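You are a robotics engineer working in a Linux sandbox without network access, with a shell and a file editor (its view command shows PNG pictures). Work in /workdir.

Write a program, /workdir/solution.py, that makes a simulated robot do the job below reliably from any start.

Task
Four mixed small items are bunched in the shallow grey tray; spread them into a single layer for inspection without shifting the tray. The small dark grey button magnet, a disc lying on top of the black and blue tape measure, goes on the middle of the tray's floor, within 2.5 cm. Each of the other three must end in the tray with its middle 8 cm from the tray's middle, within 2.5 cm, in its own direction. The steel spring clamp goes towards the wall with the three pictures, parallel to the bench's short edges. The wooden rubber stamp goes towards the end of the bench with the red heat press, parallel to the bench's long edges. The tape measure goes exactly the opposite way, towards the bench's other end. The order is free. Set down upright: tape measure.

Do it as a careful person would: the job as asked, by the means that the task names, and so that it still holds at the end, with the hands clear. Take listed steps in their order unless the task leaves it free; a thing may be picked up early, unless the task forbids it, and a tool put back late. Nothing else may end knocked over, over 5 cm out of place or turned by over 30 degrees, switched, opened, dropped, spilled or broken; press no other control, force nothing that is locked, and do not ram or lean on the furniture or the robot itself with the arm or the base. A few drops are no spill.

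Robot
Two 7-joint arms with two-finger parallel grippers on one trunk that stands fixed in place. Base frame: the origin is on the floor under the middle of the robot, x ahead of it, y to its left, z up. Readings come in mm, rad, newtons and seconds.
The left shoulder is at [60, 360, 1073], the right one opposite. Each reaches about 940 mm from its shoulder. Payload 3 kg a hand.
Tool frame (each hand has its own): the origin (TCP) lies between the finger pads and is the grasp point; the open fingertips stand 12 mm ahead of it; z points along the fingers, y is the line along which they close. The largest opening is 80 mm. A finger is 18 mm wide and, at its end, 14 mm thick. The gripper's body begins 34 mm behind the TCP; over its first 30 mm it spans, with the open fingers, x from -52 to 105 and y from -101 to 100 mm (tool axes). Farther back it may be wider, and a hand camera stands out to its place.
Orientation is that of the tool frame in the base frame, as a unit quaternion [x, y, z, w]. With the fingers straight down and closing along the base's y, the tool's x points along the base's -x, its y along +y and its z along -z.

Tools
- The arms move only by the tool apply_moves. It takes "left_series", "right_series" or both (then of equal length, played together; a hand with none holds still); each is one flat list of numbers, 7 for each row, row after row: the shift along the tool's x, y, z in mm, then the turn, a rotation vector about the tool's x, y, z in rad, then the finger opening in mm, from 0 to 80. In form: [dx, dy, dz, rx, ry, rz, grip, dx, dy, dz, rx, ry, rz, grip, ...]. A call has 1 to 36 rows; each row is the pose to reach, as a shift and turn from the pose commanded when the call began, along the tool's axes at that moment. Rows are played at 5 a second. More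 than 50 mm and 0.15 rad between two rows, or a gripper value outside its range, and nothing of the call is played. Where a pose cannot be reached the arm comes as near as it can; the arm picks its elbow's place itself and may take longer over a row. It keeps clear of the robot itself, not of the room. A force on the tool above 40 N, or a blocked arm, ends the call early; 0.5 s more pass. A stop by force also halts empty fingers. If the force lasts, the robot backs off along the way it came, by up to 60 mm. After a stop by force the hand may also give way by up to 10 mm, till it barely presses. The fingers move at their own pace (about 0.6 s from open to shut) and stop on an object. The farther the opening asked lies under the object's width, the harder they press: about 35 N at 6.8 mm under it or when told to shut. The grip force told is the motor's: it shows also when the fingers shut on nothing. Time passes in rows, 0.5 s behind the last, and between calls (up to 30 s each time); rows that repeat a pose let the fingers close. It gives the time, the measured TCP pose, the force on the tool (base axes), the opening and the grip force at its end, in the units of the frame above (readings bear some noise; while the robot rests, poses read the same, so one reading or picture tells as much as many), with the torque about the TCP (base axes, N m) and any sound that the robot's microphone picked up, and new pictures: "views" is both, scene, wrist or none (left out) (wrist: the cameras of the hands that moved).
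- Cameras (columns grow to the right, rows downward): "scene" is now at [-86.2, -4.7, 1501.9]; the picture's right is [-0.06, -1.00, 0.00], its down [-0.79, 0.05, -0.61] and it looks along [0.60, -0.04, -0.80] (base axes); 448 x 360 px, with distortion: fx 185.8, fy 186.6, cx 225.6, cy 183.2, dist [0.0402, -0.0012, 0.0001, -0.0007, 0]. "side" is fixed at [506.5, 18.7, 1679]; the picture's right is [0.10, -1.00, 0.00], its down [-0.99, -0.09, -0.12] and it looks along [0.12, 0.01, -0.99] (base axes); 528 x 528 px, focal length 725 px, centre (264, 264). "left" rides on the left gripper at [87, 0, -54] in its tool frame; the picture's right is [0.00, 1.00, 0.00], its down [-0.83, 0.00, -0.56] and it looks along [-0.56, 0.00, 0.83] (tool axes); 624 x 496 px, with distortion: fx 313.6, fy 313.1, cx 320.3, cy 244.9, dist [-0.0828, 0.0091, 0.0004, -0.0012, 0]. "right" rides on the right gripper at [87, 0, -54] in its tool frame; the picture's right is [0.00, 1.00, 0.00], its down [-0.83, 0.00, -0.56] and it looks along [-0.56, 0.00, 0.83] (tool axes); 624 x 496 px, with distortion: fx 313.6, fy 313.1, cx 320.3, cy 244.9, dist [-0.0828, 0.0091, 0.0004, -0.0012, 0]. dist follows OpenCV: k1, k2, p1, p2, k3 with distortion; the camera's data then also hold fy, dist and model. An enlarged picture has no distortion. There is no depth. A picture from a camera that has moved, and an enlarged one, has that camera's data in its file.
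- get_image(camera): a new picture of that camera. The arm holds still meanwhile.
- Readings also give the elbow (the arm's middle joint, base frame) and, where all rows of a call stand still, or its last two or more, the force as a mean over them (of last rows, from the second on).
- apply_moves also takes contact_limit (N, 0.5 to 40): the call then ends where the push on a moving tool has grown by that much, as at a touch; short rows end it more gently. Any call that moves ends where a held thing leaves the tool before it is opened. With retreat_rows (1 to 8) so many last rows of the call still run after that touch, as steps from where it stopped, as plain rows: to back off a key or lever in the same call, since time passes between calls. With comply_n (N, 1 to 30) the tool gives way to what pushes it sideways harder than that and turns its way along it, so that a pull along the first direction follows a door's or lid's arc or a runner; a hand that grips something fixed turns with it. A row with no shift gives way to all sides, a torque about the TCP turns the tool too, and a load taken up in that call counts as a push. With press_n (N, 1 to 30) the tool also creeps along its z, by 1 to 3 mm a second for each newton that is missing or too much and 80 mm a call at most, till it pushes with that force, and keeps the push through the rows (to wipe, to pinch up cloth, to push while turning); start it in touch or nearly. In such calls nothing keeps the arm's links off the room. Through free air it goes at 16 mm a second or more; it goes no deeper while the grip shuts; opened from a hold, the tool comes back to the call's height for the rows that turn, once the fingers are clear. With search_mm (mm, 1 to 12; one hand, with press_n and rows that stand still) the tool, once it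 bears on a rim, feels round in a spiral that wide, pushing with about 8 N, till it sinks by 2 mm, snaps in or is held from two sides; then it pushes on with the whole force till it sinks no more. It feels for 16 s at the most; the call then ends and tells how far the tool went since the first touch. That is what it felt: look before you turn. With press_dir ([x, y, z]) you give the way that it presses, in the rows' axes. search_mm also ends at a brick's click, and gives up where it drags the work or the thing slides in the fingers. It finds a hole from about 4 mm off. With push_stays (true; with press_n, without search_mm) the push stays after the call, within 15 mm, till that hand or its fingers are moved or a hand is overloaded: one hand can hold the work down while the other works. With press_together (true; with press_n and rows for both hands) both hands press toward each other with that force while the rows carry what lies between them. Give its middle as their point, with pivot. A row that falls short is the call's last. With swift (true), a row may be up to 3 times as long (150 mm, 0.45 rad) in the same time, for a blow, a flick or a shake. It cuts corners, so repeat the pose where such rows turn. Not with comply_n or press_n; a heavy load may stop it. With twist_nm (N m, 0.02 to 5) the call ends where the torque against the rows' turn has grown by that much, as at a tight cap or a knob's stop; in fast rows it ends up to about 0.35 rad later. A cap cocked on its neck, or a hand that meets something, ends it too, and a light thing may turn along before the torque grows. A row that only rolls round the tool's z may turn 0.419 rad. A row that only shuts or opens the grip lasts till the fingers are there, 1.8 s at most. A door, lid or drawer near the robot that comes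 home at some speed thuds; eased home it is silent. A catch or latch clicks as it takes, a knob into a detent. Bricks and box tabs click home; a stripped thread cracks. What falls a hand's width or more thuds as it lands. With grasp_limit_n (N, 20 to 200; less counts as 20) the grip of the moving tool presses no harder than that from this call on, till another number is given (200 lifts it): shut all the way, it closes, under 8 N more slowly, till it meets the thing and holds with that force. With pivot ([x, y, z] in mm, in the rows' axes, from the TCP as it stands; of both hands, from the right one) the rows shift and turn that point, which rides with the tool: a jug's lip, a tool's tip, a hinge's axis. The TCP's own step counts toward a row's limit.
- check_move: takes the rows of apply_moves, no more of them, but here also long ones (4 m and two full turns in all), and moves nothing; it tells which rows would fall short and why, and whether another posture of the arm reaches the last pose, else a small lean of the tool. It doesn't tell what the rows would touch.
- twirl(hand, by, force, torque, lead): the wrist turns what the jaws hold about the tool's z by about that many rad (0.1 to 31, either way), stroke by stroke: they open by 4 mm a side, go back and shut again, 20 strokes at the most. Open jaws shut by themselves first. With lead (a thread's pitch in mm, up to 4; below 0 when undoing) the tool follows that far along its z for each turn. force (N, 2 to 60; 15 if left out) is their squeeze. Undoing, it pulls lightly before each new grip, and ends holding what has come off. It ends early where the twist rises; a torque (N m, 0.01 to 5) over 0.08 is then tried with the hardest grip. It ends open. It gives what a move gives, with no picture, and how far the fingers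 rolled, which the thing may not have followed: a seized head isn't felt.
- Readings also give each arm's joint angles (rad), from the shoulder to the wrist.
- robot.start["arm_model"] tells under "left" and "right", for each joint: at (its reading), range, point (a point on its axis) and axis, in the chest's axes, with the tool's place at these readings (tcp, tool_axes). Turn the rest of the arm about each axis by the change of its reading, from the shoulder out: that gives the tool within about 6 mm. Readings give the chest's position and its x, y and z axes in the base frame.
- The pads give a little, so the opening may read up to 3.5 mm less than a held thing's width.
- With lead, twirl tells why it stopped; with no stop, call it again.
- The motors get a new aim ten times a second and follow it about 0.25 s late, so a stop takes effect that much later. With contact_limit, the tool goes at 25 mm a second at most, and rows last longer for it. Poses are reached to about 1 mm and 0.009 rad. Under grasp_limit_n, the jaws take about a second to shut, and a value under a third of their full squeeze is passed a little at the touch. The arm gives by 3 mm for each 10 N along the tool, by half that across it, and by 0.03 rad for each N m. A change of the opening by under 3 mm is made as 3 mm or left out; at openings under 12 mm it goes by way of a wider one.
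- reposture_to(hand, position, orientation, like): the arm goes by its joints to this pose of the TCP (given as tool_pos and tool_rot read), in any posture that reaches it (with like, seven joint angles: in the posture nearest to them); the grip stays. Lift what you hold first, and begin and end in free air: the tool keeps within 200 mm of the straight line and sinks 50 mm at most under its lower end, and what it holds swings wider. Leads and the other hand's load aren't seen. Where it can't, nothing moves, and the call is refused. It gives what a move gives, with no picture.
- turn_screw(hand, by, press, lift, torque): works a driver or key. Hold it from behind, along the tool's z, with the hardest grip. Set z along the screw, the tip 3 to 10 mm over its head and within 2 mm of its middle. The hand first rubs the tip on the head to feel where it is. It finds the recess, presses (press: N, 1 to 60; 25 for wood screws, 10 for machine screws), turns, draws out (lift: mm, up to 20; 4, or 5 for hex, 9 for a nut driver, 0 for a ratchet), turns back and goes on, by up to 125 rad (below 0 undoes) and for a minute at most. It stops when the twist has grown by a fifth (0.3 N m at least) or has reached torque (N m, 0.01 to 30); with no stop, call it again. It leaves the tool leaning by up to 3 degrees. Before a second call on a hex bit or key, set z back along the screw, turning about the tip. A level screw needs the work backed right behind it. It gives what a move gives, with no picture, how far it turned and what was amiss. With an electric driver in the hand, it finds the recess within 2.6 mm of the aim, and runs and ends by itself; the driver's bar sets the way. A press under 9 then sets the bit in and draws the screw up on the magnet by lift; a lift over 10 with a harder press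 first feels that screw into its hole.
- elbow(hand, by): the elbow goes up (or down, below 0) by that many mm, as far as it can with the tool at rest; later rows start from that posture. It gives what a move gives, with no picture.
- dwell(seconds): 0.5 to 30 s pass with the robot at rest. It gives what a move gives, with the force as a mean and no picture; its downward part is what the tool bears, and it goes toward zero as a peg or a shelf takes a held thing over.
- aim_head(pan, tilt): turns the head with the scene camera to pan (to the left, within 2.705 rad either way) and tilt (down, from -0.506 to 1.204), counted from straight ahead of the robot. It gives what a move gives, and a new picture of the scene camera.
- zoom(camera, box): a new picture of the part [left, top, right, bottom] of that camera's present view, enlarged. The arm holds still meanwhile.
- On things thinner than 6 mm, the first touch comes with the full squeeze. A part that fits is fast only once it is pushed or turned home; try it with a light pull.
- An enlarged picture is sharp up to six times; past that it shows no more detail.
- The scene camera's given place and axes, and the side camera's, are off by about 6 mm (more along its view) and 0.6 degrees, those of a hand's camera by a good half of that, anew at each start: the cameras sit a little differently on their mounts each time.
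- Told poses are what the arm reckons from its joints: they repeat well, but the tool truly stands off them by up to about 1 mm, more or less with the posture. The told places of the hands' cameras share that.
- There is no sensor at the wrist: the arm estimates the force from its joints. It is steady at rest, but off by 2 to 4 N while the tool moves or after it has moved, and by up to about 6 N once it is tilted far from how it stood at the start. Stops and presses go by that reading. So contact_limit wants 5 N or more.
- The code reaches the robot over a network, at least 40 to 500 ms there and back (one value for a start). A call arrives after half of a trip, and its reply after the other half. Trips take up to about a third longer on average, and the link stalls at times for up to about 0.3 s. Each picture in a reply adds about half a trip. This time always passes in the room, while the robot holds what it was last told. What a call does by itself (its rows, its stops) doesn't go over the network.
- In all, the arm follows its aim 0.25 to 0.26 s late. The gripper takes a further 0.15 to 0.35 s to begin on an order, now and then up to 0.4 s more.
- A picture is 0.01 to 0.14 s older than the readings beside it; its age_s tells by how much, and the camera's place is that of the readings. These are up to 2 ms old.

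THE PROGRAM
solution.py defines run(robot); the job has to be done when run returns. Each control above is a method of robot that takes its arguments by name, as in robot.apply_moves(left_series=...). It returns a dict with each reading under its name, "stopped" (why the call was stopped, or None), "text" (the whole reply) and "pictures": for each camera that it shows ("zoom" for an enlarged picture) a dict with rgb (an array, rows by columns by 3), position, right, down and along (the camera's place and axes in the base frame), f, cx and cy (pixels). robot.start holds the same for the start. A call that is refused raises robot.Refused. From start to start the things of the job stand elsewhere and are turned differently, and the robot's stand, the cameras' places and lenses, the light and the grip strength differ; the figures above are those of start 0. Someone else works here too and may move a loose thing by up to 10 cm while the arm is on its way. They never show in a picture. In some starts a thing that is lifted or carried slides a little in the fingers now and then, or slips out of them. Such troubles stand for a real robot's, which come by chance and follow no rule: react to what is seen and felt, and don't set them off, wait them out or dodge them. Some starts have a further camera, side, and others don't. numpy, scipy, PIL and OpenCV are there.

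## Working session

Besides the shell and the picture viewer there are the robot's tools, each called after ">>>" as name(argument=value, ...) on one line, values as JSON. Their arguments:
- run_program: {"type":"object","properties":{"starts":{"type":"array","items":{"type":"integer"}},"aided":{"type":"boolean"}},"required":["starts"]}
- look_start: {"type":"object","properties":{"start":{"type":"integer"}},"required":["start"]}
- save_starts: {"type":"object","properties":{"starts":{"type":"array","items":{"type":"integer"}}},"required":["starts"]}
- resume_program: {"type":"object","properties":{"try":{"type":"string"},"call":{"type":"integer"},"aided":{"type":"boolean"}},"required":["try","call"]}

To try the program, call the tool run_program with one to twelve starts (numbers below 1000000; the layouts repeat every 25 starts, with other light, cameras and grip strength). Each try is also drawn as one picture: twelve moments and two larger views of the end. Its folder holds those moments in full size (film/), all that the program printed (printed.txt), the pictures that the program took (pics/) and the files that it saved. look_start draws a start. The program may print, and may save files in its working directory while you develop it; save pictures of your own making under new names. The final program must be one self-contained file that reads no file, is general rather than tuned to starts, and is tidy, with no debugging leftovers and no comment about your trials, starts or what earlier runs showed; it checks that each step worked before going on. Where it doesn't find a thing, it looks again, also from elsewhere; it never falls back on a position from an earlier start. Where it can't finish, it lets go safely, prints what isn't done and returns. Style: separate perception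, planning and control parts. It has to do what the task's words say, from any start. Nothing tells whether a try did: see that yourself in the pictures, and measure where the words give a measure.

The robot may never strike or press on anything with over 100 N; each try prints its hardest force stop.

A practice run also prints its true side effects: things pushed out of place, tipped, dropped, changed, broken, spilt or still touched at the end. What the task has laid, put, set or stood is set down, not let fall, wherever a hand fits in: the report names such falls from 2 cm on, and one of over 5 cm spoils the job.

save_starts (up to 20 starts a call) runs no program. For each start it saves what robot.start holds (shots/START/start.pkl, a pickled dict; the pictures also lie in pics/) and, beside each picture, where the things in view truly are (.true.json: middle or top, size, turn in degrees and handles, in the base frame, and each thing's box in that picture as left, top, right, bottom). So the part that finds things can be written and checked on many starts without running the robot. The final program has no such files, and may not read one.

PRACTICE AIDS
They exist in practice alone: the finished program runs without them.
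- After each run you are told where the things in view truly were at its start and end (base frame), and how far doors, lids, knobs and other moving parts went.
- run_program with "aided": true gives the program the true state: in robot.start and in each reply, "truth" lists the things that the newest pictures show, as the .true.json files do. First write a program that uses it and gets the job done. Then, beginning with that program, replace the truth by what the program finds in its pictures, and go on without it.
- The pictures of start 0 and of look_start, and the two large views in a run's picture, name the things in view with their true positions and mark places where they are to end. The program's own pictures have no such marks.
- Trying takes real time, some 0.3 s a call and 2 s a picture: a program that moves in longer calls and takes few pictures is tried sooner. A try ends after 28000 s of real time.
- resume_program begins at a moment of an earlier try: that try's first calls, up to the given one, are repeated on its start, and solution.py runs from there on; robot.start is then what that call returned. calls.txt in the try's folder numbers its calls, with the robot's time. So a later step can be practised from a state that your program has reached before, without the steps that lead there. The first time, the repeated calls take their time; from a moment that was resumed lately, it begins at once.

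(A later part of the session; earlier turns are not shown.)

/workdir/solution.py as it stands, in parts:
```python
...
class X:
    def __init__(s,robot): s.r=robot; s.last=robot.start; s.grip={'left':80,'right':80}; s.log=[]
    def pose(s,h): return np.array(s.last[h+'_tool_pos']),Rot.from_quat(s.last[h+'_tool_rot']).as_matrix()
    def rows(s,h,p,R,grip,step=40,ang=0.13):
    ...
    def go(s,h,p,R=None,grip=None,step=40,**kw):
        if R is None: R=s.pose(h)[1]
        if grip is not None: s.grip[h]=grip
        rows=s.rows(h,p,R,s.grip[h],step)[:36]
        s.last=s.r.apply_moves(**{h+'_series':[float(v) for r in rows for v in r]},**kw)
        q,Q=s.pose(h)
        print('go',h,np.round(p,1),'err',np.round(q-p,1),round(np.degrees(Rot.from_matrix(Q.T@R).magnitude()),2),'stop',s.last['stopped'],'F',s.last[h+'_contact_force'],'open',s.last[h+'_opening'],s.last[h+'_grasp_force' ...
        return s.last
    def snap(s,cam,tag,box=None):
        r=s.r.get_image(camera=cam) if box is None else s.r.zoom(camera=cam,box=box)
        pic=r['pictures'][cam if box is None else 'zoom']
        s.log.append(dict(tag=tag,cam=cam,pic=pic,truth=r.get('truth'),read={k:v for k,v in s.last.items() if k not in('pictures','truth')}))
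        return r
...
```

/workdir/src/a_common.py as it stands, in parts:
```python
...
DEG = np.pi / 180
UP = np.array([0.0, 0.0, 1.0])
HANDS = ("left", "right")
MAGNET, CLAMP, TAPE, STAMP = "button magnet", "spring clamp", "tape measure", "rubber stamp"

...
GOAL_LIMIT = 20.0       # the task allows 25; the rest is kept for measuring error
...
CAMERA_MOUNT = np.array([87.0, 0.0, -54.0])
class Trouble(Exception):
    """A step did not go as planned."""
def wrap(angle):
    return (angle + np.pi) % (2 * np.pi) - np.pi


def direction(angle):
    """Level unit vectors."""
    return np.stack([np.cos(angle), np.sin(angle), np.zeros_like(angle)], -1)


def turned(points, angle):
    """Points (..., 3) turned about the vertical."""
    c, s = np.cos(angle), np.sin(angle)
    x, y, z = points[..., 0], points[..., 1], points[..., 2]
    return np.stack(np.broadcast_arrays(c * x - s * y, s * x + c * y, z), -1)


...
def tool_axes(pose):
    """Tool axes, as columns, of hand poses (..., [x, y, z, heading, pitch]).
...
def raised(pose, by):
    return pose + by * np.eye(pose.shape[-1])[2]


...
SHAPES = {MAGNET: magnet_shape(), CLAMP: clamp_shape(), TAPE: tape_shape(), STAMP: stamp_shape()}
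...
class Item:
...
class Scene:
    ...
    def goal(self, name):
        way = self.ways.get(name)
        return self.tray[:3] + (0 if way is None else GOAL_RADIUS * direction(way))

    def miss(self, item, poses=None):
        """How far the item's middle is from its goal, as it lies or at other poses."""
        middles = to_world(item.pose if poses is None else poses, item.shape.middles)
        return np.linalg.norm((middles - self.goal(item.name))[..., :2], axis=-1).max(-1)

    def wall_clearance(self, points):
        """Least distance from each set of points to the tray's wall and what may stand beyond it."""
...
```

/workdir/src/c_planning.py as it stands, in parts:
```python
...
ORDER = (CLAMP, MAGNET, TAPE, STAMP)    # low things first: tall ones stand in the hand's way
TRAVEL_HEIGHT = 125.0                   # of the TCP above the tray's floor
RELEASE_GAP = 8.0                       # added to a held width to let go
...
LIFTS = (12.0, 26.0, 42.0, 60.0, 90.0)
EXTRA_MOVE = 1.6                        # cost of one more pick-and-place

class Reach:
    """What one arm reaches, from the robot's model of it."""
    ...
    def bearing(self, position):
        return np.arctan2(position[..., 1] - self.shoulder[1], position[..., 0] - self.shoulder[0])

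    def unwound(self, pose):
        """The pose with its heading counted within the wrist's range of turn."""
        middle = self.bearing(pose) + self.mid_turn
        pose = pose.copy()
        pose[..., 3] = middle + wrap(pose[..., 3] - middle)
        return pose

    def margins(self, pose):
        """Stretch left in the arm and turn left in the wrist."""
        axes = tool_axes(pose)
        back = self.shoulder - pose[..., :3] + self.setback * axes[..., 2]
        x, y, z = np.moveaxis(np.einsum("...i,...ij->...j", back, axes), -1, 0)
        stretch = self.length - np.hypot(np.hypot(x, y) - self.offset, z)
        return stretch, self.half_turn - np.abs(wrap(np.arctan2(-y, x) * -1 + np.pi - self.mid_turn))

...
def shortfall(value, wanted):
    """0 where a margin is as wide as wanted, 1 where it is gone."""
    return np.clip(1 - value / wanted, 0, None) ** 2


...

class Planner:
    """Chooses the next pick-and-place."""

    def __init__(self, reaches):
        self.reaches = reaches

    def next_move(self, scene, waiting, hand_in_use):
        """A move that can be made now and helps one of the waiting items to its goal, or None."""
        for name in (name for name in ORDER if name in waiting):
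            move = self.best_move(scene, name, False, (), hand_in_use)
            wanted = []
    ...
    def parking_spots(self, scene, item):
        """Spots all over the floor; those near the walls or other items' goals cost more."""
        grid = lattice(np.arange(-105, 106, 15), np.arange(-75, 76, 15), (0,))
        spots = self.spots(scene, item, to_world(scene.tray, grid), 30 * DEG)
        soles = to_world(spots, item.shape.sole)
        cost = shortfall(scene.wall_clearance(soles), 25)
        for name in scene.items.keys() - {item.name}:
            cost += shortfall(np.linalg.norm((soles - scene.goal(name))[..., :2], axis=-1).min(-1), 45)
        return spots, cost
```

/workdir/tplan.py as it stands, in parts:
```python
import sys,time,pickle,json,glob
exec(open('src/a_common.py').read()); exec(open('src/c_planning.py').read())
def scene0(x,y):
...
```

```bash
cd /workdir/src; python3 - <<'E'
s=open('c_planning.py').read()
s=s.replace("np.arctan2(-y, x) * -1 + np.pi","np.arctan2(y, x) + np.pi")
s=s.replace('''        """Spots all over the floor; those near the walls or other items' goals cost more."""''','''        """Spots all over the floor; those near a wall or a goal that is filled sooner cost more."""''')
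s=s.replace('''        cost = shortfall(scene.wall_clearance(soles), 25)
        for name in scene.items.keys() - {item.name}:
            cost += shortfall(np.linalg.norm((soles - scene.goal(name))[..., :2], axis=-1).min(-1), 45)
''','''        cost = shortfall(scene.wall_clearance(soles), 25) + scene.miss(item, spots) / 400
        for name in ORDER[:ORDER.index(item.name)]:
            cost += shortfall(np.linalg.norm((soles - scene.goal(name))[..., :2], axis=-1).min(-1), 60)
''')
s=s.replace('''class Planner:
    """Chooses the next pick-and-place."""
''','''def viewing_pose(reach, target, heading, height):
    """A hand pose near this heading whose camera shows the target just ahead of the fingers."""
    turns, pitches = np.meshgrid(np.arange(-180, 180, 10) * DEG, np.arange(-10, 31, 4) * DEG)
    poses = np.zeros((turns.size, 5))
    poses[:, 3], poses[:, 4] = heading + turns.ravel(), pitches.ravel()
    slant = UPRIGHT_VIEW - poses[:, 4]
    camera = target + height * (np.cos(slant)[:, None] * UP + np.sin(slant)[:, None] * direction(poses[:, 3]))
    poses[:, :3] = camera - tool_axes(poses) @ CAMERA_MOUNT
    stretch, turn = reach.margins(poses)
    cost = np.abs(turns.ravel()) + 3 * np.abs(slant) + 9 * (shortfall(stretch, 40) + shortfall(turn, 20 * DEG))
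    return reach.unwound(poses[np.argmin(cost)])


class Planner:
    """Chooses the next pick-and-place."""
''')
s=s.replace('''EXTRA_MOVE = 1.6 ''','''UPRIGHT_VIEW = 22 * DEG                 # the pitch at which the camera's free view is straight down
EXTRA_MOVE = 1.6 ''')
open('c_planning.py','w').write(s)
E
cat > d_control.py <<'E'

# =============================================================================
# Control
# =============================================================================

REST_POSITION = {"left": (380.0, 400.0, 1100.0), "right": (380.0, -400.0, 1100.0)}
TOUCH, FIRM_TOUCH = 6.0, 11.0   # N


class Slip(Trouble):
    """The held item has left the fingers."""


class Arm:
    """One arm with its gripper."""

    def __init__(self, robot, hand):
        self.robot, self.hand = robot, hand
        self.reach = Reach(robot.start, hand)
        self.reading = robot.start
        self.opening = 80.0         # as last ordered
        self.held_width = None

    @property
    def axes(self):
        return Rotation.from_quat(self.reading[self.hand + "_tool_rot"]).as_matrix()

    @property
    def pose(self):
        axes = self.axes
        heading = np.arctan2(axes[0, 1], -axes[1, 1])
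        pitch = np.arctan2(axes[:, 2] @ direction(heading), -axes[2, 2])
        return self.reach.unwound(np.array([*self.reading[self.hand + "_tool_pos"], heading, pitch]))

    @property
    def gap(self):
        return self.reading[self.hand + "_opening"]

    def play(self, rows, **options):
        series = {self.hand + "_series": np.ravel(rows).tolist()}
        try:
            self.reading = self.robot.apply_moves(**series, **options)
        except self.robot.Refused as refusal:
            raise Trouble(f"a move was refused: {refusal}") from refusal
        if self.held_width and self.gap < self.held_width / 2:
            raise Slip("it slipped out of the fingers")

    def follow(self, path, **options):
        """Goes through the poses; tells whether nothing stopped it."""
        for first in range(0, len(path), 36):
            part, start = path[first:first + 36], self.axes
            shifts = (part[:, :3] - self.pose[:3]) @ start
            turns = Rotation.from_matrix(start.T @ tool_axes(part)).as_rotvec()
            self.play(np.column_stack([shifts, turns, np.full(len(part), self.opening)]), **options)
            if self.reading["stopped"]:
                return False
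        return True

    def line(self, target, step, turn_step=0.12):
        start = self.pose
        change = target - start
        rows = max(np.linalg.norm(change[:3]) / step, np.linalg.norm(change[3:]) / turn_step)
        return np.linspace(start, target, int(rows) + 2)[1:]

    def is_at(self, target, within):
        error = self.pose - target
        return np.linalg.norm(error[:3]) < within and np.abs(error[3:]).max() < within * DEG

    def travel(self, target):
        """Goes through free air, drawing the arm in where the straight way is out of reach."""
        for _ in range(3):
            path = self.line(target, 30, 0.11)[:, :]
            lacking = np.clip(25 - self.reach.margins(path)[0], 0, None)
            lacking = np.minimum(lacking, 12 * np.minimum(np.arange(len(path)) + 1, np.arange(len(path))[::-1]))
            path[:, :3] -= lacking[:, None] * direction(self.reach.bearing(path))
            if not self.follow(path):
                raise Trouble("the arm was stopped on its way")
            if self.is_at(target, 2.5):
                return
        raise Trouble("the arm does not reach its aim")

    def creep(self, target, step=5.0):
        """Goes slowly among the items; tells whether it arrived without meeting anything."""
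        for limit in (TOUCH + 1, FIRM_TOUCH):
            if self.follow(self.line(target, step, 0.07), contact_limit=limit):
                return self.is_at(target, 3.0)
        return False

    def touch_down(self, expected, below=6.0):
        """Sinks till it bears on something; tells how far above the expected pose that was."""
        target = raised(expected, -below)
        if self.follow(self.line(raised(expected, 5), 4.0), contact_limit=TOUCH):
            self.follow(self.line(target, 1.5), contact_limit=TOUCH)
        for _ in range(4):      # the force reading is noisy: an early touch has to repeat
            height = self.pose[2]
            if height < expected[2] + 2.0:
                break
            self.follow(self.line(target, 1.5), contact_limit=FIRM_TOUCH)
            if self.pose[2] > height - 0.8:
                break
        return self.pose[2] - expected[2]

    def rise_to(self, height, step=25.0):
        pose = self.pose
        if pose[2] < height - 1:
            self.follow(self.line(raised(pose, height - pose[2]), step))

    def set_opening(self, opening):
        self.opening, self.held_width = opening, None
        self.play([0, 0, 0, 0, 0, 0, opening])

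    def grip(self, width):
        """Shuts the fingers and checks that they hold something that wide."""
        self.set_opening(0.0)
        if abs(self.gap - width) > 4.0:
            raise Trouble(f"the fingers closed to {self.gap:.0f} mm, not {width:.0f}")
        self.held_width = self.gap

    def rest(self):
        self.opening = 80.0
        self.travel(self.reach.unwound(np.array([*REST_POSITION[self.hand], np.pi, 0.0])))


def pick_and_place(arm, move, top):
    """Carries the move out from above the item, and ends with the open hand back at height top."""
    grip = move.item.shape.grip
    try:
        pick_up(arm, move)
        try:
            carry(arm, move, move.place)
        except Slip:
            raise
        except Trouble:
            carry(arm, move, move.pick)
            raise
    except Slip:
        arm.held_width = None
        arm.play([0, 0, 0, 0, 0, 0, 0]) if False else None
        raise
    finally:
        let_go(arm, grip, top)


def pick_up(arm, move):
    grip = move.item.shape.grip
    if grip.tip_gap:
        arrived = arm.creep(move.pick)
    else:
        arrived = arm.creep(raised(move.pick, 10)) and abs(arm.touch_down(move.pick)) < 4.0
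    if not arrived:
        raise Trouble("the hand met something on its way down")
    arm.grip(grip.width)


def carry(arm, move, place):
    """Lifts the held item, takes it across and sets it down."""
    height = max(move.pick[2], move.place[2]) + move.lift
    arm.rise_to(height, 5.0)
    if not arm.creep(raised(place, height - place[2])):
        raise Trouble("it met something on its way across")
    if arm.touch_down(place) > 12.0:
        raise Trouble("something lies where it was to go")


def let_go(arm, grip, top):
    if arm.opening == 0:
        arm.set_opening(arm.gap + RELEASE_GAP)
    arm.rise_to(arm.pose[2] + 15, 5.0)
    arm.rise_to(top)

E
cat > x_aided.py <<'E'

import pickle, time
TN={'rubber stamp':STAMP,'steel spring clamp':CLAMP,'button magnet':MAGNET,'tape measure':TAPE}
class Spy:
    """dev only: logs the truth after every call"""
    def __init__(s,robot): s.r=robot; s.start=robot.start; s.Refused=robot.Refused; s.n=0; s.T={}; s.pics=[]; s.note(robot.start,'start')
    def note(s,r,what):
        ch=[]
        for t in r.get('truth') or []:
            n=t['name']
            if n.startswith('tray') and 'top' in t: n='tray'; t=dict(t,centre=t['top'])
            elif n not in TN: continue
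            o=s.T.get(n)
            if o and (np.abs(np.subtract(o['centre'],t['centre'])).max()>1.5 or abs(wrap((o['yaw']-t['yaw'])*DEG))>3*DEG or abs(o.get('tilt',0)-t.get('tilt',0))>2): ch.append((n,t['centre'],t['yaw'],t.get('tilt')))
            s.T[n]=t
        if ch or r.get('stopped'): print('     #%d t=%s %s'%(s.n,r.get('time'),what),[r.get(h+'_tool_pos') for h in HANDS if h in what],[r.get(h+'_opening') for h in HANDS if h in what],(r.get('stopped') or '')[:75],ch)
        if 'sound' in r.get('text','') or 'thud' in r.get('text',''): print('     SOUND',[l for l in r['text'].split('\n') if 'sound' in l or 'thud' in l or 'hear' in l])
    def __getattr__(s,k):
        def f(**kw):
            r=getattr(s.r,k)(**kw); s.n+=1; s.note(r,k+' '+' '.join(a if a!='camera' else kw[a]+'cam' for a in kw))
            return r
        return f
def true_scene(spy):
    spy.get_image(camera='side')
    T=spy.T; t=T['tray']; tray=np.array([*t['centre'],t['yaw']*DEG])
    sc=Scene(tray,{STAMP:45*DEG,TAPE:-135*DEG,CLAMP:-45*DEG})
    for k,n in TN.items():
        t=T[k]; p=np.array([*t['centre'],t['yaw']*DEG]); sup=None
        if n==CLAMP: p[:3]+=turned(np.array([0,11.4,0]),p[3])
        if n==MAGNET and p[2]>800: sup=TAPE; p[2]-=2.3
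        else: p[2]=tray[2]
        if t['tilt']>15: print('TIPPED',t)
        sc.items[n]=Item(n,SHAPES[n],p,sup)
    return sc
def run(robot):
    robot=Spy(robot); arms={h:Arm(robot,h) for h in HANDS}; P=Planner({h:a.reach for h,a in arms.items()})
    log=[]
    def snap(cam,tag,box=None):
        r=robot.get_image(camera=cam) if box is None else robot.zoom(camera=cam,box=box)
        a=arms.get(cam)
        log.append(dict(tag=tag,cam=cam,pic=r['pictures'][cam if box is None else 'zoom'],truth=dict(robot.T),tool=(a.pose,a.axes,a.gap) if a else None))
    for a in arms.values(): a.rest()
    robot.aim_head(pan=0,tilt=0.5); snap('scene','room')
    sc=true_scene(robot); hand=None; seen=set()
    try:
      for k in range(14):
        sc=true_scene(robot)
        waiting=[n for n,i in sc.items.items() if sc.miss(i)>GOAL_LIMIT or i.support]
        if not waiting: break
        m=P.next_move(sc,waiting,hand)
        if m is None: print('STUCK'); break
        if hand not in (None,m.hand): arms[hand].rest()
        hand=m.hand; arm=arms[hand]
        if hand not in seen:
            seen.add(hand)
            b=arm.reach.bearing(sc.tray)
            for hd in (np.pi+b,b+(np.pi/2 if hand=='left' else -np.pi/2),b):
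                arm.travel(viewing_pose(arm.reach,sc.tray[:3],hd,330)); snap(hand,'calib')
        print(k,m.item.name,hand,'park' if m.parks else 'goal','pick',np.round(m.pick[:3]),'place',np.round(m.place[:3]),'head %.0f>%.0f pitch %.0f lift %.0f cost %.2f'%(m.pick[3]/DEG,m.place[3]/DEG,m.pick[4]/DEG,m.lift,m.cost),'stretch',np.round([arm.reach.margins(p)[0] for p in (m.pick,m.place)]))
        top=sc.tray[2]+TRAVEL_HEIGHT
        try:
            arm.opening=m.item.shape.grip.opening
            arm.travel(raised(m.pick,top-m.pick[2])); snap(hand,'hover '+m.item.name)
            s2=true_scene(robot)
            if max(np.linalg.norm((s2.items[n].pose-sc.items[n].pose)[:2]) for n in sc.items)>3: raise Trouble('MOVED')
            pick_and_place(arm,m,top)
        except Trouble as e: print('   TROUBLE',e)
        arm.opening=80
        arm.travel(viewing_pose(arm.reach,sc.tray[:3],arm.pose[3],330)); snap(hand,'survey')
      sc=true_scene(robot)
      print('END',{n:round(float(sc.miss(i)),1) for n,i in sc.items.items()})
      arms[hand].rest()
    finally: pickle.dump(log,open('log.pkl','wb'))
E
cd ..; cat src/a_common.py src/c_planning.py src/d_control.py src/x_aided.py > solution.py
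```

```text
(no output)
```

>>> run_program(starts=[100,113,120], aided=true)

```text
start 100: the program ran to its end; ended at 212 s after 110 calls; force stops 0; side effects: none; picture: runs/006_start100/film.png
truly, at the start (base frame, mm): rubber stamp middle [705.0, 130.0, 803.0], turned -135.0 degrees; tray for finished work top [705.0, 45.0, 764.0], turned -135.0 degrees; steel spring clamp middle [669.0, 10.0, 773.0], turned -135.0 degrees; button magnet middle [624.0, 50.0, 833.0], turned -137.0 degrees; tape measure middle [623.0, 49.0, 797.0], turned -135.0 degrees; clamp arm middle [685.0, -6.0, 773.0], turned to 0.0 degrees (shut -32.0, open 0.0); tray for finished work middle [705.0, 45.0, 777.0], turned -135.0 degrees
truly, at the end (base frame, mm): rubber stamp middle [762.0, 101.0, 803.0], turned -135.0 degrees; tray for finished work top [705.0, 45.0, 764.0], turned -135.0 degrees; steel spring clamp middle [761.0, -16.0, 773.0], turned 30.0 degrees; button magnet middle [704.0, 45.0, 766.0], turned -167.0 degrees; tape measure middle [649.0, -12.0, 797.0], turned 135.0 degrees
truly, parts that move: clamp arm turns from -32 (shut) to 0 (open) degrees: 0 at the start, 0 to 0 on the way, 0 at the end
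)]
3 button magnet left goal pick [770.  88. 777.] place [706.  45. 777.] head -32>-32 pitch -5 lift 26 cost 0.64 stretch [24. 65.]
     #67 t=139.0 apply_moves left_series contact_limit [[770.0, 87.4, 777.2]] [26.0] stopped in row 8 (left hand): the force on the tool changed by as much as w []
     #69 t=142.2 apply_moves left_series [[769.8, 88.4, 802.6]] [16.1]  [('button magnet', [769.0, 89.0, 792.0], -167.0, 0)]
     #70 t=146.1 apply_moves left_series contact_limit [[705.5, 43.3, 802.9]] [16.1]  [('button magnet', [704.0, 44.0, 792.0], -167.0, 0)]
     #71 t=147.9 apply_moves left_series contact_limit [[706.4, 45.1, 780.8]] [16.1]  [('button magnet', [705.0, 46.0, 770.0], -167.0, 0)]
     #72 t=149.8 apply_moves left_series contact_limit [[706.6, 44.3, 777.1]] [16.1] stopped in row 6 (left hand): the force on the tool changed by as much as w [('button magnet', [705.0, 45.0, 767.0], -167.0, 0)]
4 tape measure left goal pick [587.  13. 810.] place [648. -12. 810.] head 135>135 pitch 0 lift 12 cost 0.42 stretch [174. 109.]
     #84 t=170.3 apply_moves left_series [[586.2, 14.0, 821.8]] [32.2]  [('tape measure', [587.0, 13.0, 810.0], 135.0, 0)]
     #85 t=173.8 apply_moves left_series contact_limit [[648.4, -11.9, 821.8]] [32.2]  [('tape measure', [649.0, -12.0, 810.0], 135.0, 0)]
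     #86 t=174.9 apply_moves left_series contact_limit [[648.8, -11.5, 815.8]] [32.2]  [('tape measure', [649.0, -12.0, 803.0], 135.0, 0)]
     #87 t=177.0 apply_moves left_series contact_limit [[649.4, -11.9, 809.7]] [31.9] stopped in row 7 (left hand): the force on the tool changed by as much as w [('tape measure', [650.0, -12.0, 798.0], 135.0, 1)]
5 rubber stamp left goal pick [705. 130. 825.] place [762. 102. 825.] head 240>240 pitch 0 lift 12 cost 0.16 stretch [121.  59.]
     #99 t=194.9 apply_moves left_series [[704.5, 130.6, 836.9]] [29.8]  [('rubber stamp', [704.0, 130.0, 814.0], -135.0, 0)]
     #100 t=198.3 apply_moves left_series contact_limit [[761.9, 101.3, 836.5]] [29.8]  [('rubber stamp', [762.0, 101.0, 814.0], -135.0, 0)]
     #101 t=199.3 apply_moves left_series contact_limit [[761.8, 101.2, 830.8]] [29.8]  [('rubber stamp', [761.0, 101.0, 808.0], -135.0, 0)]
     #102 t=201.7 apply_moves left_series contact_limit [[762.1, 101.5, 825.4]] [29.8] stopped in row 8 (left hand): the force on the tool changed by as much as w [('rubber stamp', [762.0, 101.0, 803.0], -135.0, 0)]
END {'rubber stamp': 0.7, 'spring clamp': 8.3, 'button magnet': 1.0, 'tape measure': 0.7}

start 113: the program ran to its end; ended at 211 s after 108 calls; force stops 0; side effects: none; picture: runs/006_start113/film.png
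truly, at the start (base frame, mm): rubber stamp middle [805.0, 29.0, 803.0], turned -135.0 degrees; tray for finished work top [805.0, -56.0, 764.0], turned -135.0 degrees; steel spring clamp middle [770.0, -91.0, 773.0], turned -135.0 degrees; button magnet middle [724.0, -50.0, 833.0], turned -137.0 degrees; tape measure middle [724.0, -52.0, 797.0], turned -135.0 degrees; clamp arm middle [785.0, -106.0, 773.0], turned to 0.0 degrees (shut -32.0, open 0.0); tray for finished work middle [805.0, -56.0, 777.0], turned -135.0 degrees
truly, at the end (base frame, mm): rubber stamp middle [863.0, 1.0, 803.0], turned -134.0 degrees; tray for finished work top [806.0, -56.0, 764.0], turned -135.0 degrees; steel spring clamp middle [854.0, -103.0, 773.0], turned -165.0 degrees; button magnet middle [803.0, -58.0, 766.0], turned -152.0 degrees; tape measure middle [750.0, -112.0, 797.0], turned -136.0 degrees
truly, parts that move: clamp arm turns from -32 (shut) to 0 (open) degrees: 0 at the start, 0 to 0 on the way, 0 at the end; dial turns from 0 (shut) to 355 (open) degrees: 0 at the start, 0 to 0 on the way, 0 at the end
0.] head 225>195 pitch -15 lift 26 cost 3.13 stretch [78. 14.]
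     #65 t=129.2 apply_moves right_series [[779.0, -99.4, 806.1]] [25.7]  [('steel spring clamp', [771.0, -92.0, 799.0], -135.0, 0)]
     #66 t=133.1 apply_moves right_series contact_limit [[856.4, -112.9, 804.7]] [25.7]  [('steel spring clamp', [853.0, -102.0, 798.0], -165.0, 1)]
     #67 t=135.0 apply_moves right_series contact_limit [[857.9, -114.0, 784.5]] [25.7]  [('steel spring clamp', [855.0, -104.0, 777.0], -165.0, 0)]
     #68 t=137.6 apply_moves right_series contact_limit [[858.1, -113.9, 780.1]] [25.7] stopped in row 8 (right hand): the force on the tool changed by as much as  [('steel spring clamp', [855.0, -103.0, 773.0], -165.0, 0)]
4 button magnet right goal pick [ 794. -173.  777.] place [803. -59. 777.] head 283>268 pitch -5 lift 26 cost 1.46 stretch [44.  6.]
     #80 t=157.6 apply_moves right_series contact_limit [[794.7, -172.6, 777.1]] [26.5] stopped in row 8 (right hand): the force on the tool changed by as much as  []
     #82 t=160.9 apply_moves right_series [[794.0, -172.9, 802.3]] [16.5]  [('button magnet', [794.0, -173.0, 792.0], -137.0, 0)]
     #83 t=166.4 apply_moves right_series contact_limit [[803.6, -59.0, 803.5]] [16.5]  [('button magnet', [803.0, -59.0, 793.0], -152.0, 0)]
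     #84 t=168.3 apply_moves right_series contact_limit [[803.1, -59.0, 781.5]] [16.5]  [('button magnet', [803.0, -59.0, 771.0], -152.0, 0)]
     #85 t=170.6 apply_moves right_series contact_limit [[803.6, -58.2, 777.2]] [16.5] stopped in row 7 (right hand): the force on the tool changed by as much as  [('button magnet', [803.0, -58.0, 767.0], -152.0, 0)]
5 tape measure right goal pick [762.   7. 810.] place [ 748. -114.  810.] head 224>224 pitch -8 lift 12 cost 0.74 stretch [39. 98.]
     #97 t=190.3 apply_moves right_series [[761.8, 6.2, 821.3]] [32.1]  [('tape measure', [763.0, 8.0, 809.0], -136.0, 0)]
     #98 t=196.1 apply_moves right_series contact_limit [[748.1, -113.5, 822.7]] [32.1]  [('tape measure', [750.0, -112.0, 811.0], -136.0, 1)]
     #99 t=197.2 apply_moves right_series contact_limit [[748.1, -114.2, 814.3]] [32.1]  [('tape measure', [749.0, -112.0, 802.0], -136.0, 0)]
     #100 t=199.4 apply_moves right_series contact_limit [[748.2, -113.9, 809.4]] [32.1] stopped in row 7 (right hand): the force on the tool changed by as much as  [('tape measure', [750.0, -112.0, 798.0], -136.0, 0)]
END {'rubber stamp': 0.6, 'spring clamp': 12.8, 'button magnet': 3.6, 'tape measure': 0.8}

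start 120: the program ran to its end; ended at 234 s after 118 calls; force stops 0; side effects: none; picture: runs/006_start120/film.png
truly, at the start (base frame, mm): rubber stamp middle [777.0, 155.0, 804.0], turned -135.0 degrees; tray for finished work top [777.0, 70.0, 765.0], turned -135.0 degrees; steel spring clamp middle [741.0, 35.0, 774.0], turned -135.0 degrees; button magnet middle [696.0, 77.0, 834.0], turned -139.0 degrees; tape measure middle [696.0, 74.0, 798.0], turned -135.0 degrees; clamp arm middle [757.0, 20.0, 774.0], turned to 0.0 degrees (shut -32.0, open 0.0); tray for finished work middle [777.0, 70.0, 779.0], turned -135.0 degrees
truly, at the end (base frame, mm): rubber stamp middle [834.0, 127.0, 805.0], turned -135.0 degrees; tray for finished work top [777.0, 70.0, 765.0], turned -135.0 degrees; steel spring clamp middle [827.0, 22.0, 774.0], turned -164.0 degrees; button magnet middle [777.0, 69.0, 768.0], turned -109.0 degrees; tape measure middle [721.0, 13.0, 798.0], turned -165.0 degrees
truly, parts that move: clamp arm turns from -32 (shut) to 0 (open) degrees: 0 at the start, 0 to 0 on the way, 0 at the end
3 button magnet left goal pick [764. -46. 778.] place [775.  69. 778.] head 176>206 pitch -10 lift 26 cost 1.43 stretch [18. 50.]
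     #74 t=147.1 apply_moves left_series contact_limit [[764.1, -46.0, 778.1]] [25.8] stopped in row 8 (left hand): the force on the tool changed by as much as w []
     #76 t=150.2 apply_moves left_series [[764.1, -45.9, 804.4]] [15.8]  [('button magnet', [767.0, -46.0, 793.0], -139.0, 0)]
     #77 t=155.7 apply_moves left_series contact_limit [[775.2, 69.6, 803.6]] [15.8]  [('button magnet', [778.0, 70.0, 792.0], -109.0, 1)]
     #78 t=157.6 apply_moves left_series contact_limit [[775.5, 69.2, 783.4]] [15.8]  [('button magnet', [778.0, 70.0, 772.0], -109.0, 1)]
     #79 t=159.8 apply_moves left_series contact_limit [[776.3, 69.0, 778.9]] [15.8] stopped in row 7 (left hand): the force on the tool changed by as much as w [('button magnet', [778.0, 70.0, 768.0], -109.0, 0)]
4 tape measure left goal pick [847. 101. 810.] place [716.  12. 810.] head 15>15 pitch 20 lift 26 cost 0.87 stretch [ 27. 106.]
     #92 t=185.4 apply_moves left_series [[847.5, 101.7, 835.9]] [32.0]  [('tape measure', [852.0, 102.0, 825.0], -165.0, 1)]
     #93 t=192.5 apply_moves left_series contact_limit [[715.1, 12.1, 835.7]] [32.0]  [('tape measure', [720.0, 13.0, 825.0], -165.0, 1)]
     #94 t=194.4 apply_moves left_series contact_limit [[716.3, 12.2, 815.4]] [32.0]  [('tape measure', [721.0, 13.0, 805.0], -165.0, 1)]
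     #95 t=196.8 apply_moves left_series contact_limit [[715.9, 12.8, 808.8]] [32.0] stopped in row 8 (left hand): the force on the tool changed by as much as w [('tape measure', [721.0, 14.0, 798.0], -165.0, 1)]
5 rubber stamp left goal pick [777. 155. 826.] place [834. 127. 826.] head -15>-15 pitch 8 lift 12 cost 0.21 stretch [87. 25.]
     #107 t=213.0 apply_moves left_series [[777.2, 155.1, 838.5]] [30.0]  [('rubber stamp', [777.0, 155.0, 817.0], -135.0, 1)]
     #108 t=216.3 apply_moves left_series contact_limit [[833.6, 126.5, 838.0]] [30.0]  [('rubber stamp', [833.0, 126.0, 817.0], -135.0, 0)]
     #109 t=217.4 apply_moves left_series contact_limit [[833.5, 126.4, 830.2]] [30.0]  [('rubber stamp', [833.0, 126.0, 809.0], -136.0, 0)]
     #110 t=219.6 apply_moves left_series contact_limit [[834.0, 126.7, 826.2]] [30.0] stopped in row 7 (left hand): the force on the tool changed by as much as w [('rubber stamp', [834.0, 127.0, 805.0], -135.0, 1)]
END {'rubber stamp': 0.6, 'spring clamp': 10.8, 'button magnet': 1.0, 'tape measure': 0.7}
```

```bash
cd /workdir; python3 - <<'E'
s=open('src/x_aided.py').read()
s=s.replace("import pickle, time\n","import pickle, time, builtins\nOUT=open('spy.txt','w')\ndef print(*a):\n    builtins.print(*a,file=OUT,flush=True)\n    if str(a[0]).strip() in ('END','TROUBLE','STUCK','TIPPED'): builtins.print(*a)\n")
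open('src/x_aided.py','w').write(s)
E
cat src/a_common.py src/c_planning.py src/d_control.py src/x_aided.py > solution.py; grep -n tray runs/006_start113/printed.txt
```

```text
(no output)
```

>>> run_program(starts=[7,101,102,103,104,105,106,108], aided=true)

```text
start 7: the program ran to its end; ended at 229 s after 136 calls; force stops 0; side effects: none; picture: runs/007_start7/film.png
truly, at the start (base frame, mm): rubber stamp middle [675.0, 160.0, 803.0], turned -135.0 degrees; tray for finished work top [675.0, 75.0, 764.0], turned -135.0 degrees; steel spring clamp middle [639.0, 40.0, 773.0], turned -135.0 degrees; button magnet middle [594.0, 81.0, 833.0], turned -137.0 degrees; tape measure middle [593.0, 79.0, 797.0], turned -135.0 degrees; clamp arm middle [654.0, 25.0, 773.0], turned to 0.0 degrees (shut -32.0, open 0.0); tray for finished work middle [675.0, 75.0, 777.0], turned -135.0 degrees
truly, at the end (base frame, mm): rubber stamp middle [731.0, 131.0, 803.0], turned -135.0 degrees; tray for finished work top [675.0, 75.0, 764.0], turned -135.0 degrees; steel spring clamp middle [734.0, 17.0, 773.0], turned 39.0 degrees; button magnet middle [674.0, 75.0, 766.0], turned -168.0 degrees; tape measure middle [619.0, 18.0, 797.0], turned 135.0 degrees
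truly, parts that move: clamp arm turns from -32 (shut) to 0 (open) degrees: 0 at the start, 0 to 0 on the way, 0 at the end
   TROUBLE it slipped out of the fingers
END {'rubber stamp': 0.8, 'spring clamp': 8.8, 'button magnet': 1.0, 'tape measure': 0.7}

start 101: the program ran to its end; ended at 229 s after 109 calls; force stops 0; side effects: none; picture: runs/007_start101/film.png
truly, at the start (base frame, mm): rubber stamp middle [785.0, 50.0, 803.0], turned -135.0 degrees; tray for finished work top [785.0, -35.0, 764.0], turned -135.0 degrees; steel spring clamp middle [749.0, -70.0, 773.0], turned -135.0 degrees; button magnet middle [704.0, -29.0, 833.0], turned -137.0 degrees; tape measure middle [703.0, -31.0, 797.0], turned -135.0 degrees; tray for finished work middle [785.0, -35.0, 777.0], turned -135.0 degrees; clamp arm middle [764.0, -85.0, 773.0], turned to 0.0 degrees (shut -32.0, open 0.0)
truly, at the end (base frame, mm): rubber stamp middle [842.0, 22.0, 803.0], turned -135.0 degrees; tray for finished work top [785.0, -35.0, 764.0], turned -135.0 degrees; steel spring clamp middle [843.0, -95.0, 773.0], turned 30.0 degrees; button magnet middle [782.0, -37.0, 766.0], turned -136.0 degrees; tape measure middle [729.0, -91.0, 797.0], turned -135.0 degrees
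truly, parts that move: clamp arm turns from -32 (shut) to 0 (open) degrees: 0 at the start, 0 to 0 on the way, 0 at the end
END {'rubber stamp': 0.6, 'spring clamp': 7.7, 'button magnet': 3.6, 'tape measure': 0.8}

start 102: the program ran to its end; ended at 222 s after 111 calls; force stops 0; side effects: none; picture: runs/007_start102/film.png
truly, at the start (base frame, mm): rubber stamp middle [659.0, 37.0, 803.0], turned -135.0 degrees; tray for finished work top [659.0, -48.0, 764.0], turned -135.0 degrees; steel spring clamp middle [623.0, -83.0, 773.0], turned -135.0 degrees; button magnet middle [578.0, -42.0, 833.0], turned -137.0 degrees; tape measure middle [577.0, -44.0, 797.0], turned -135.0 degrees; tray for finished work middle [659.0, -48.0, 777.0], turned -135.0 degrees; clamp arm middle [639.0, -98.0, 773.0], turned to 0.0 degrees (shut -32.0, open 0.0)
truly, at the end (base frame, mm): rubber stamp middle [715.0, 8.0, 803.0], turned -135.0 degrees; tray for finished work top [659.0, -48.0, 764.0], turned -135.0 degrees; steel spring clamp middle [717.0, -108.0, 773.0], turned 31.0 degrees; button magnet middle [660.0, -48.0, 766.0], turned -108.0 degrees; tape measure middle [602.0, -106.0, 797.0], turned -165.0 degrees
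truly, parts that move: clamp arm turns from -32 (shut) to 0 (open) degrees: 0 at the start, 0 to 0 on the way, 0 at the end
END {'rubber stamp': 0.8, 'spring clamp': 7.7, 'button magnet': 1.0, 'tape measure': 1.5}

start 103: the program ran to its end; ended at 206 s after 111 calls; force stops 0; side effects: none; picture: runs/007_start103/film.png
truly, at the start (base frame, mm): rubber stamp middle [689.0, 138.0, 803.0], turned -135.0 degrees; tray for finished work top [689.0, 53.0, 764.0], turned -135.0 degrees; steel spring clamp middle [654.0, 18.0, 773.0], turned -135.0 degrees; button magnet middle [609.0, 59.0, 833.0], turned -137.0 degrees; tape measure middle [608.0, 57.0, 797.0], turned -135.0 degrees; tray for finished work middle [689.0, 53.0, 777.0], turned -135.0 degrees; clamp arm middle [669.0, 3.0, 773.0], turned to 0.0 degrees (shut -32.0, open 0.0); sunset transfer middle [958.0, -286.0, 760.0], its own corners [[981.0, -146.0, 760.0], [821.0, -323.0, 760.0], [936.0, -426.0, 760.0], [1095.0, -249.0, 760.0]], 100% lying open
truly, at the end (base frame, mm): rubber stamp middle [745.0, 109.0, 803.0], turned -135.0 degrees; tray for finished work top [689.0, 53.0, 764.0], turned -135.0 degrees; steel spring clamp middle [751.0, 1.0, 773.0], turned 75.0 degrees; button magnet middle [690.0, 54.0, 766.0], turned -168.0 degrees; tape measure middle [633.0, -5.0, 797.0], turned 134.0 degrees
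truly, parts that move: clamp arm turns from -32 (shut) to 0 (open) degrees: 0 at the start, 0 to 0 on the way, 0 at the end
END {'rubber stamp': 0.8, 'spring clamp': 9.4, 'button magnet': 1.4, 'tape measure': 1.5}

start 104: the program ran to its end; ended at 199 s after 110 calls; force stops 0; side effects: none; picture: runs/007_start104/film.png
truly, at the start (base frame, mm): rubber stamp middle [687.0, 148.0, 803.0], turned -135.0 degrees; tray for finished work top [687.0, 63.0, 764.0], turned -135.0 degrees; steel spring clamp middle [651.0, 28.0, 773.0], turned -135.0 degrees; button magnet middle [606.0, 69.0, 833.0], turned -137.0 degrees; tape measure middle [605.0, 67.0, 797.0], turned -135.0 degrees; clamp arm middle [666.0, 13.0, 773.0], turned to 0.0 degrees (shut -32.0, open 0.0); tray for finished work middle [687.0, 63.0, 777.0], turned -135.0 degrees
truly, at the end (base frame, mm): rubber stamp middle [744.0, 121.0, 803.0], turned -136.0 degrees; tray for finished work top [687.0, 63.0, 764.0], turned -135.0 degrees; steel spring clamp middle [749.0, 12.0, 773.0], turned 75.0 degrees; button magnet middle [687.0, 62.0, 766.0], turned -167.0 degrees; tape measure middle [631.0, 6.0, 797.0], turned 135.0 degrees
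truly, parts that move: clamp arm turns from -32 (shut) to 0 (open) degrees: 0 at the start, 0 to 0 on the way, 0 at the end
END {'rubber stamp': 1.5, 'spring clamp': 10.2, 'button magnet': 1.0, 'tape measure': 0.7}

start 105: the program ran to its end; ended at 188 s after 110 calls; force stops 0; side effects: none; picture: runs/007_start105/film.png
truly, at the start (base frame, mm): rubber stamp middle [706.0, 14.0, 803.0], turned -135.0 degrees; tray for finished work top [706.0, -71.0, 764.0], turned -135.0 degrees; steel spring clamp middle [671.0, -106.0, 773.0], turned -135.0 degrees; button magnet middle [626.0, -66.0, 833.0], turned -137.0 degrees; tape measure middle [625.0, -67.0, 797.0], turned -135.0 degrees; clamp arm middle [686.0, -122.0, 773.0], turned to 0.0 degrees (shut -32.0, open 0.0); tray for finished work middle [706.0, -71.0, 777.0], turned -135.0 degrees
truly, at the end (base frame, mm): rubber stamp middle [763.0, -14.0, 803.0], turned -135.0 degrees; tray for finished work top [707.0, -71.0, 764.0], turned -135.0 degrees; steel spring clamp middle [765.0, -129.0, 773.0], turned 30.0 degrees; button magnet middle [706.0, -71.0, 766.0], turned 163.0 degrees; tape measure middle [648.0, -127.0, 797.0], turned -134.0 degrees
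truly, parts that move: clamp arm turns from -32 (shut) to 0 (open) degrees: 0 at the start, 0 to 0 on the way, 0 at the end
END {'rubber stamp': 0.7, 'spring clamp': 9.5, 'button magnet': 1.0, 'tape measure': 2.5}

start 106: the program ran to its end; ended at 235 s after 111 calls; force stops 0; side effects: none; picture: runs/007_start106/film.png
truly, at the start (base frame, mm): rubber stamp middle [686.0, 149.0, 803.0], turned -135.0 degrees; tray for finished work top [686.0, 64.0, 764.0], turned -135.0 degrees; steel spring clamp middle [650.0, 29.0, 773.0], turned -135.0 degrees; button magnet middle [605.0, 70.0, 833.0], turned -137.0 degrees; tape measure middle [604.0, 68.0, 797.0], turned -135.0 degrees; clamp arm middle [665.0, 13.0, 773.0], turned to 0.0 degrees (shut -32.0, open 0.0); tray for finished work middle [686.0, 64.0, 777.0], turned -135.0 degrees
truly, at the end (base frame, mm): rubber stamp middle [744.0, 119.0, 803.0], turned -135.0 degrees; tray for finished work top [686.0, 63.0, 764.0], turned -135.0 degrees; steel spring clamp middle [748.0, 11.0, 773.0], turned 75.0 degrees; button magnet middle [686.0, 65.0, 766.0], turned -168.0 degrees; tape measure middle [630.0, 7.0, 797.0], turned 135.0 degrees
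truly, parts that move: clamp arm turns from -32 (shut) to 0 (open) degrees: 0 at the start, 0 to 0 on the way, 0 at the end
END {'rubber stamp': 1.5, 'spring clamp': 9.4, 'button magnet': 2.0, 'tape measure': 0.8}

start 108: the program ran to its end; ended at 201 s after 120 calls; force stops 0; side effects: none; picture: runs/007_start108/film.png
truly, at the start (base frame, mm): rubber stamp middle [674.0, 52.0, 803.0], turned -135.0 degrees; tray for finished work top [674.0, -33.0, 764.0], turned -135.0 degrees; steel spring clamp middle [638.0, -68.0, 773.0], turned -135.0 degrees; button magnet middle [593.0, -27.0, 833.0], turned -137.0 degrees; tape measure middle [592.0, -29.0, 797.0], turned -135.0 degrees; tray for finished work middle [674.0, -33.0, 777.0], turned -135.0 degrees; clamp arm middle [653.0, -84.0, 773.0], turned to 0.0 degrees (shut -32.0, open 0.0)
truly, at the end (base frame, mm): rubber stamp middle [732.0, 23.0, 803.0], turned -135.0 degrees; tray for finished work top [674.0, -33.0, 764.0], turned -135.0 degrees; steel spring clamp middle [735.0, -89.0, 773.0], turned 84.0 degrees; button magnet middle [675.0, -33.0, 766.0], turned -63.0 degrees; tape measure middle [618.0, -89.0, 797.0], turned -135.0 degrees
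truly, parts that move: clamp arm turns from -32 (shut) to 0 (open) degrees: 0 at the start, 0 to 0 on the way, 0 at the end
   TROUBLE the fingers closed to 0 mm, not 24
END {'rubber stamp': 1.5, 'spring clamp': 7.1, 'button magnet': 1.0, 'tape measure': 0.8}
```

```bash
cd /workdir; for s in 7 108; do echo == $s; grep -n -B6 -A8 TROUBLE runs/007_start$s/spy.txt | cut -c1-260; done; grep -c . runs/007_*/spy.txt; grep -h tray runs/007_*/spy.txt | cut -c1-250; cat > ev.py <<'E'
import sys,re,glob
# changes of things other than the one being handled
for f in sorted(sum((glob.glob(a) for a in sys.argv[1:]),[])):
    cur=None
    for l in open(f):
        m=re.match(r'\d+ (\w+ \w+) ',l)
        if m: cur=m.group(1); continue
        for n in re.findall(r"\('([a-z ]+)', \[",l):
            if cur is None or cur not in n or 'cam' in l.split('[')[0]: print(f,cur,l.strip()[:230])
E
python3 ev.py 'runs/007_*/spy.txt'
```

```text
== 7
23-     #69 t=129.9 apply_moves left_series contact_limit [[675.6, 75.3, 789.4]] [16.4]  [('steel spring clamp', [655.0, 54.0, 773.0], 109.0, 0), ('button magnet', [675.0, 76.0, 779.0], -168.0, 0)]
24-     #70 t=130.9 apply_moves left_series contact_limit [[675.7, 73.5, 780.6]] [16.4]  [('button magnet', [674.0, 74.0, 771.0], -168.0, 0)]
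25-     #71 t=132.8 apply_moves left_series contact_limit [[676.2, 74.4, 776.9]] [16.4] stopped in row 6 (left hand): the force on the tool changed by as much as w [('button magnet', [675.0, 75.0, 767.0], -168.0, 1)]
26-     #72 t=134.2 apply_moves left_series [[675.5, 74.5, 776.7]] [24.1]  [('steel spring clamp', [651.0, 51.0, 773.0], 110.0, 0)]
27-4 spring clamp left goal pick [645.  35. 780.] place [718.  15. 780.] head 110>35 pitch 30 lift 42 cost 2.60 stretch [45. 92.]
28-     #83 t=152.0 apply_moves left_series [[643.9, 34.6, 803.0]] [0.0] stopped in row 5 (left hand): the held thing left the tool; the commanded p [('steel spring clamp', [654.0, 53.0, 773.0], 114.0, 0)]
29:   TROUBLE it slipped out of the fingers
30-5 spring clamp left goal pick [649.  37. 780.] place [717.  16. 780.] head 114>39 pitch 25 lift 26 cost 2.23 stretch [55. 85.]
31-     #95 t=167.2 apply_moves left_series [[648.3, 37.6, 806.8]] [24.5]  [('steel spring clamp', [653.0, 53.0, 799.0], 114.0, 0)]
32-     #96 t=171.6 apply_moves left_series contact_limit [[716.4, 14.9, 806.6]] [24.5]  [('steel spring clamp', [733.0, 15.0, 797.0], 39.0, 4)]
33-     #97 t=173.3 apply_moves left_series contact_limit [[717.2, 16.8, 785.8]] [24.5]  [('steel spring clamp', [734.0, 17.0, 776.0], 39.0, 4)]
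34-     #98 t=175.3 apply_moves left_series contact_limit [[716.2, 15.9, 781.2]] [24.5] stopped in row 7 (left hand): the force on the tool changed by as much as w [('steel spring clamp', [733.0, 16.0, 773.0], 39.0, 0)]
35-6 tape measure left goal pick [558.  43. 810.] place [618.  18. 810.] head 135>135 pitch 0 lift 12 cost 0.41 stretch [214. 150.]
36-     #110 t=192.0 apply_moves left_series [[557.9, 42.8, 821.9]] [31.8]  [('tape measure', [558.0, 43.0, 809.0], 135.0, 0)]
37-     #111 t=195.3 apply_moves left_series contact_limit [[618.1, 18.0, 821.7]] [31.8]  [('tape measure', [618.0, 18.0, 808.0], 135.0, 0)]
== 108
9-     #36 t=71.0 apply_moves right_series [[592.1, -27.4, 822.0]] [31.9]  [('tape measure', [592.0, -28.0, 810.0], -135.0, 0)]
10-     #37 t=73.8 apply_moves right_series contact_limit [[546.6, -55.1, 822.7]] [31.9]  [('tape measure', [547.0, -55.0, 811.0], -135.0, 1)]
11-     #38 t=74.7 apply_moves right_series contact_limit [[546.5, -54.0, 814.5]] [31.9]  [('tape measure', [547.0, -54.0, 803.0], -135.0, 0)]
12-     #39 t=76.8 apply_moves right_series contact_limit [[547.3, -53.7, 809.2]] [31.9] stopped in row 8 (right hand): the force on the tool changed by as much as  [('tape measure', [547.0, -54.0, 798.0], -135.0, 0)]
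13-2 spring clamp right goal pick [648. -74. 779.] place [723. -86. 779.] head 225>390 pitch 8 lift 26 cost 1.99 stretch [121. 109.]
14-     #49 t=90.2 apply_moves right_series contact_limit [[647.9, -72.9, 779.7]] [36.9]  [('steel spring clamp', [735.0, -65.0, 773.0], 143.0, 0)]
15:   TROUBLE the fingers closed to 0 mm, not 24
16-3 spring clamp right goal pick [729. -75. 779.] place [723. -89. 779.] head 323>263 pitch 8 lift 42 cost 1.66 stretch [87. 71.]
17-     #62 t=110.0 apply_moves right_series [[729.6, -74.9, 819.8]] [25.4]  [('steel spring clamp', [734.0, -65.0, 814.0], 144.0, 0)]
18-     #63 t=113.5 apply_moves right_series contact_limit [[722.9, -89.0, 821.3]] [25.4]  [('steel spring clamp', [733.0, -88.0, 815.0], 85.0, 0)]
19-     #64 t=116.1 apply_moves right_series contact_limit [[723.1, -89.7, 784.5]] [25.4]  [('steel spring clamp', [734.0, -89.0, 779.0], 85.0, 0)]
20-     #65 t=118.1 apply_moves right_series contact_limit [[723.8, -88.9, 778.8]] [25.4] stopped in row 7 (right hand): the force on the tool changed by as much as  [('steel spring clamp', [734.0, -88.0, 773.0], 84.0, 0)]
21-4 button magnet right goal pick [749. -21. 776.] place [674. -33. 776.] head 267>312 pitch 0 lift 26 cost 0.73 stretch [ 34. 105.]
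22-     #77 t=134.0 apply_moves right_series contact_limit [[749.4, -21.0, 777.0]] [26.0] stopped in row 7 (right hand): the force on the tool changed by as much as  []
23-     #79 t=136.9 apply_moves right_series [[749.0, -21.1, 801.5]] [16.4]  [('button magnet', [749.0, -21.0, 791.0], -108.0, 0)]
runs/007_start101/spy.txt:36
runs/007_start102/spy.txt:37
runs/007_start103/spy.txt:36
runs/007_start104/spy.txt:36
runs/007_start105/spy.txt:35
runs/007_start106/spy.txt:35
runs/007_start108/spy.txt:37
runs/007_start7/spy.txt:45
runs/007_start101/spy.txt button magnet #19 t=40.3 apply_moves right_series [[703.8, -28.7, 842.9]] [16.0]  [('tape measure', [702.0, -29.0, 797.0], -135.0, 1)]
runs/007_start7/spy.txt button magnet #64 t=120.8 apply_moves left_series contact_limit [[739.2, 116.2, 786.6]] [26.2]  [('steel spring clamp', [664.0, 55.0, 773.0], 103.0, 0)]
runs/007_start7/spy.txt button magnet #69 t=129.9 apply_moves left_series contact_limit [[675.6, 75.3, 789.4]] [16.4]  [('steel spring clamp', [655.0, 54.0, 773.0], 109.0, 0), ('button magnet', [675.0, 76.0, 779.0], -168.0, 0)]
runs/007_start7/spy.txt button magnet #72 t=134.2 apply_moves left_series [[675.5, 74.5, 776.7]] [24.1]  [('steel spring clamp', [651.0, 51.0, 773.0], 110.0, 0)]
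```

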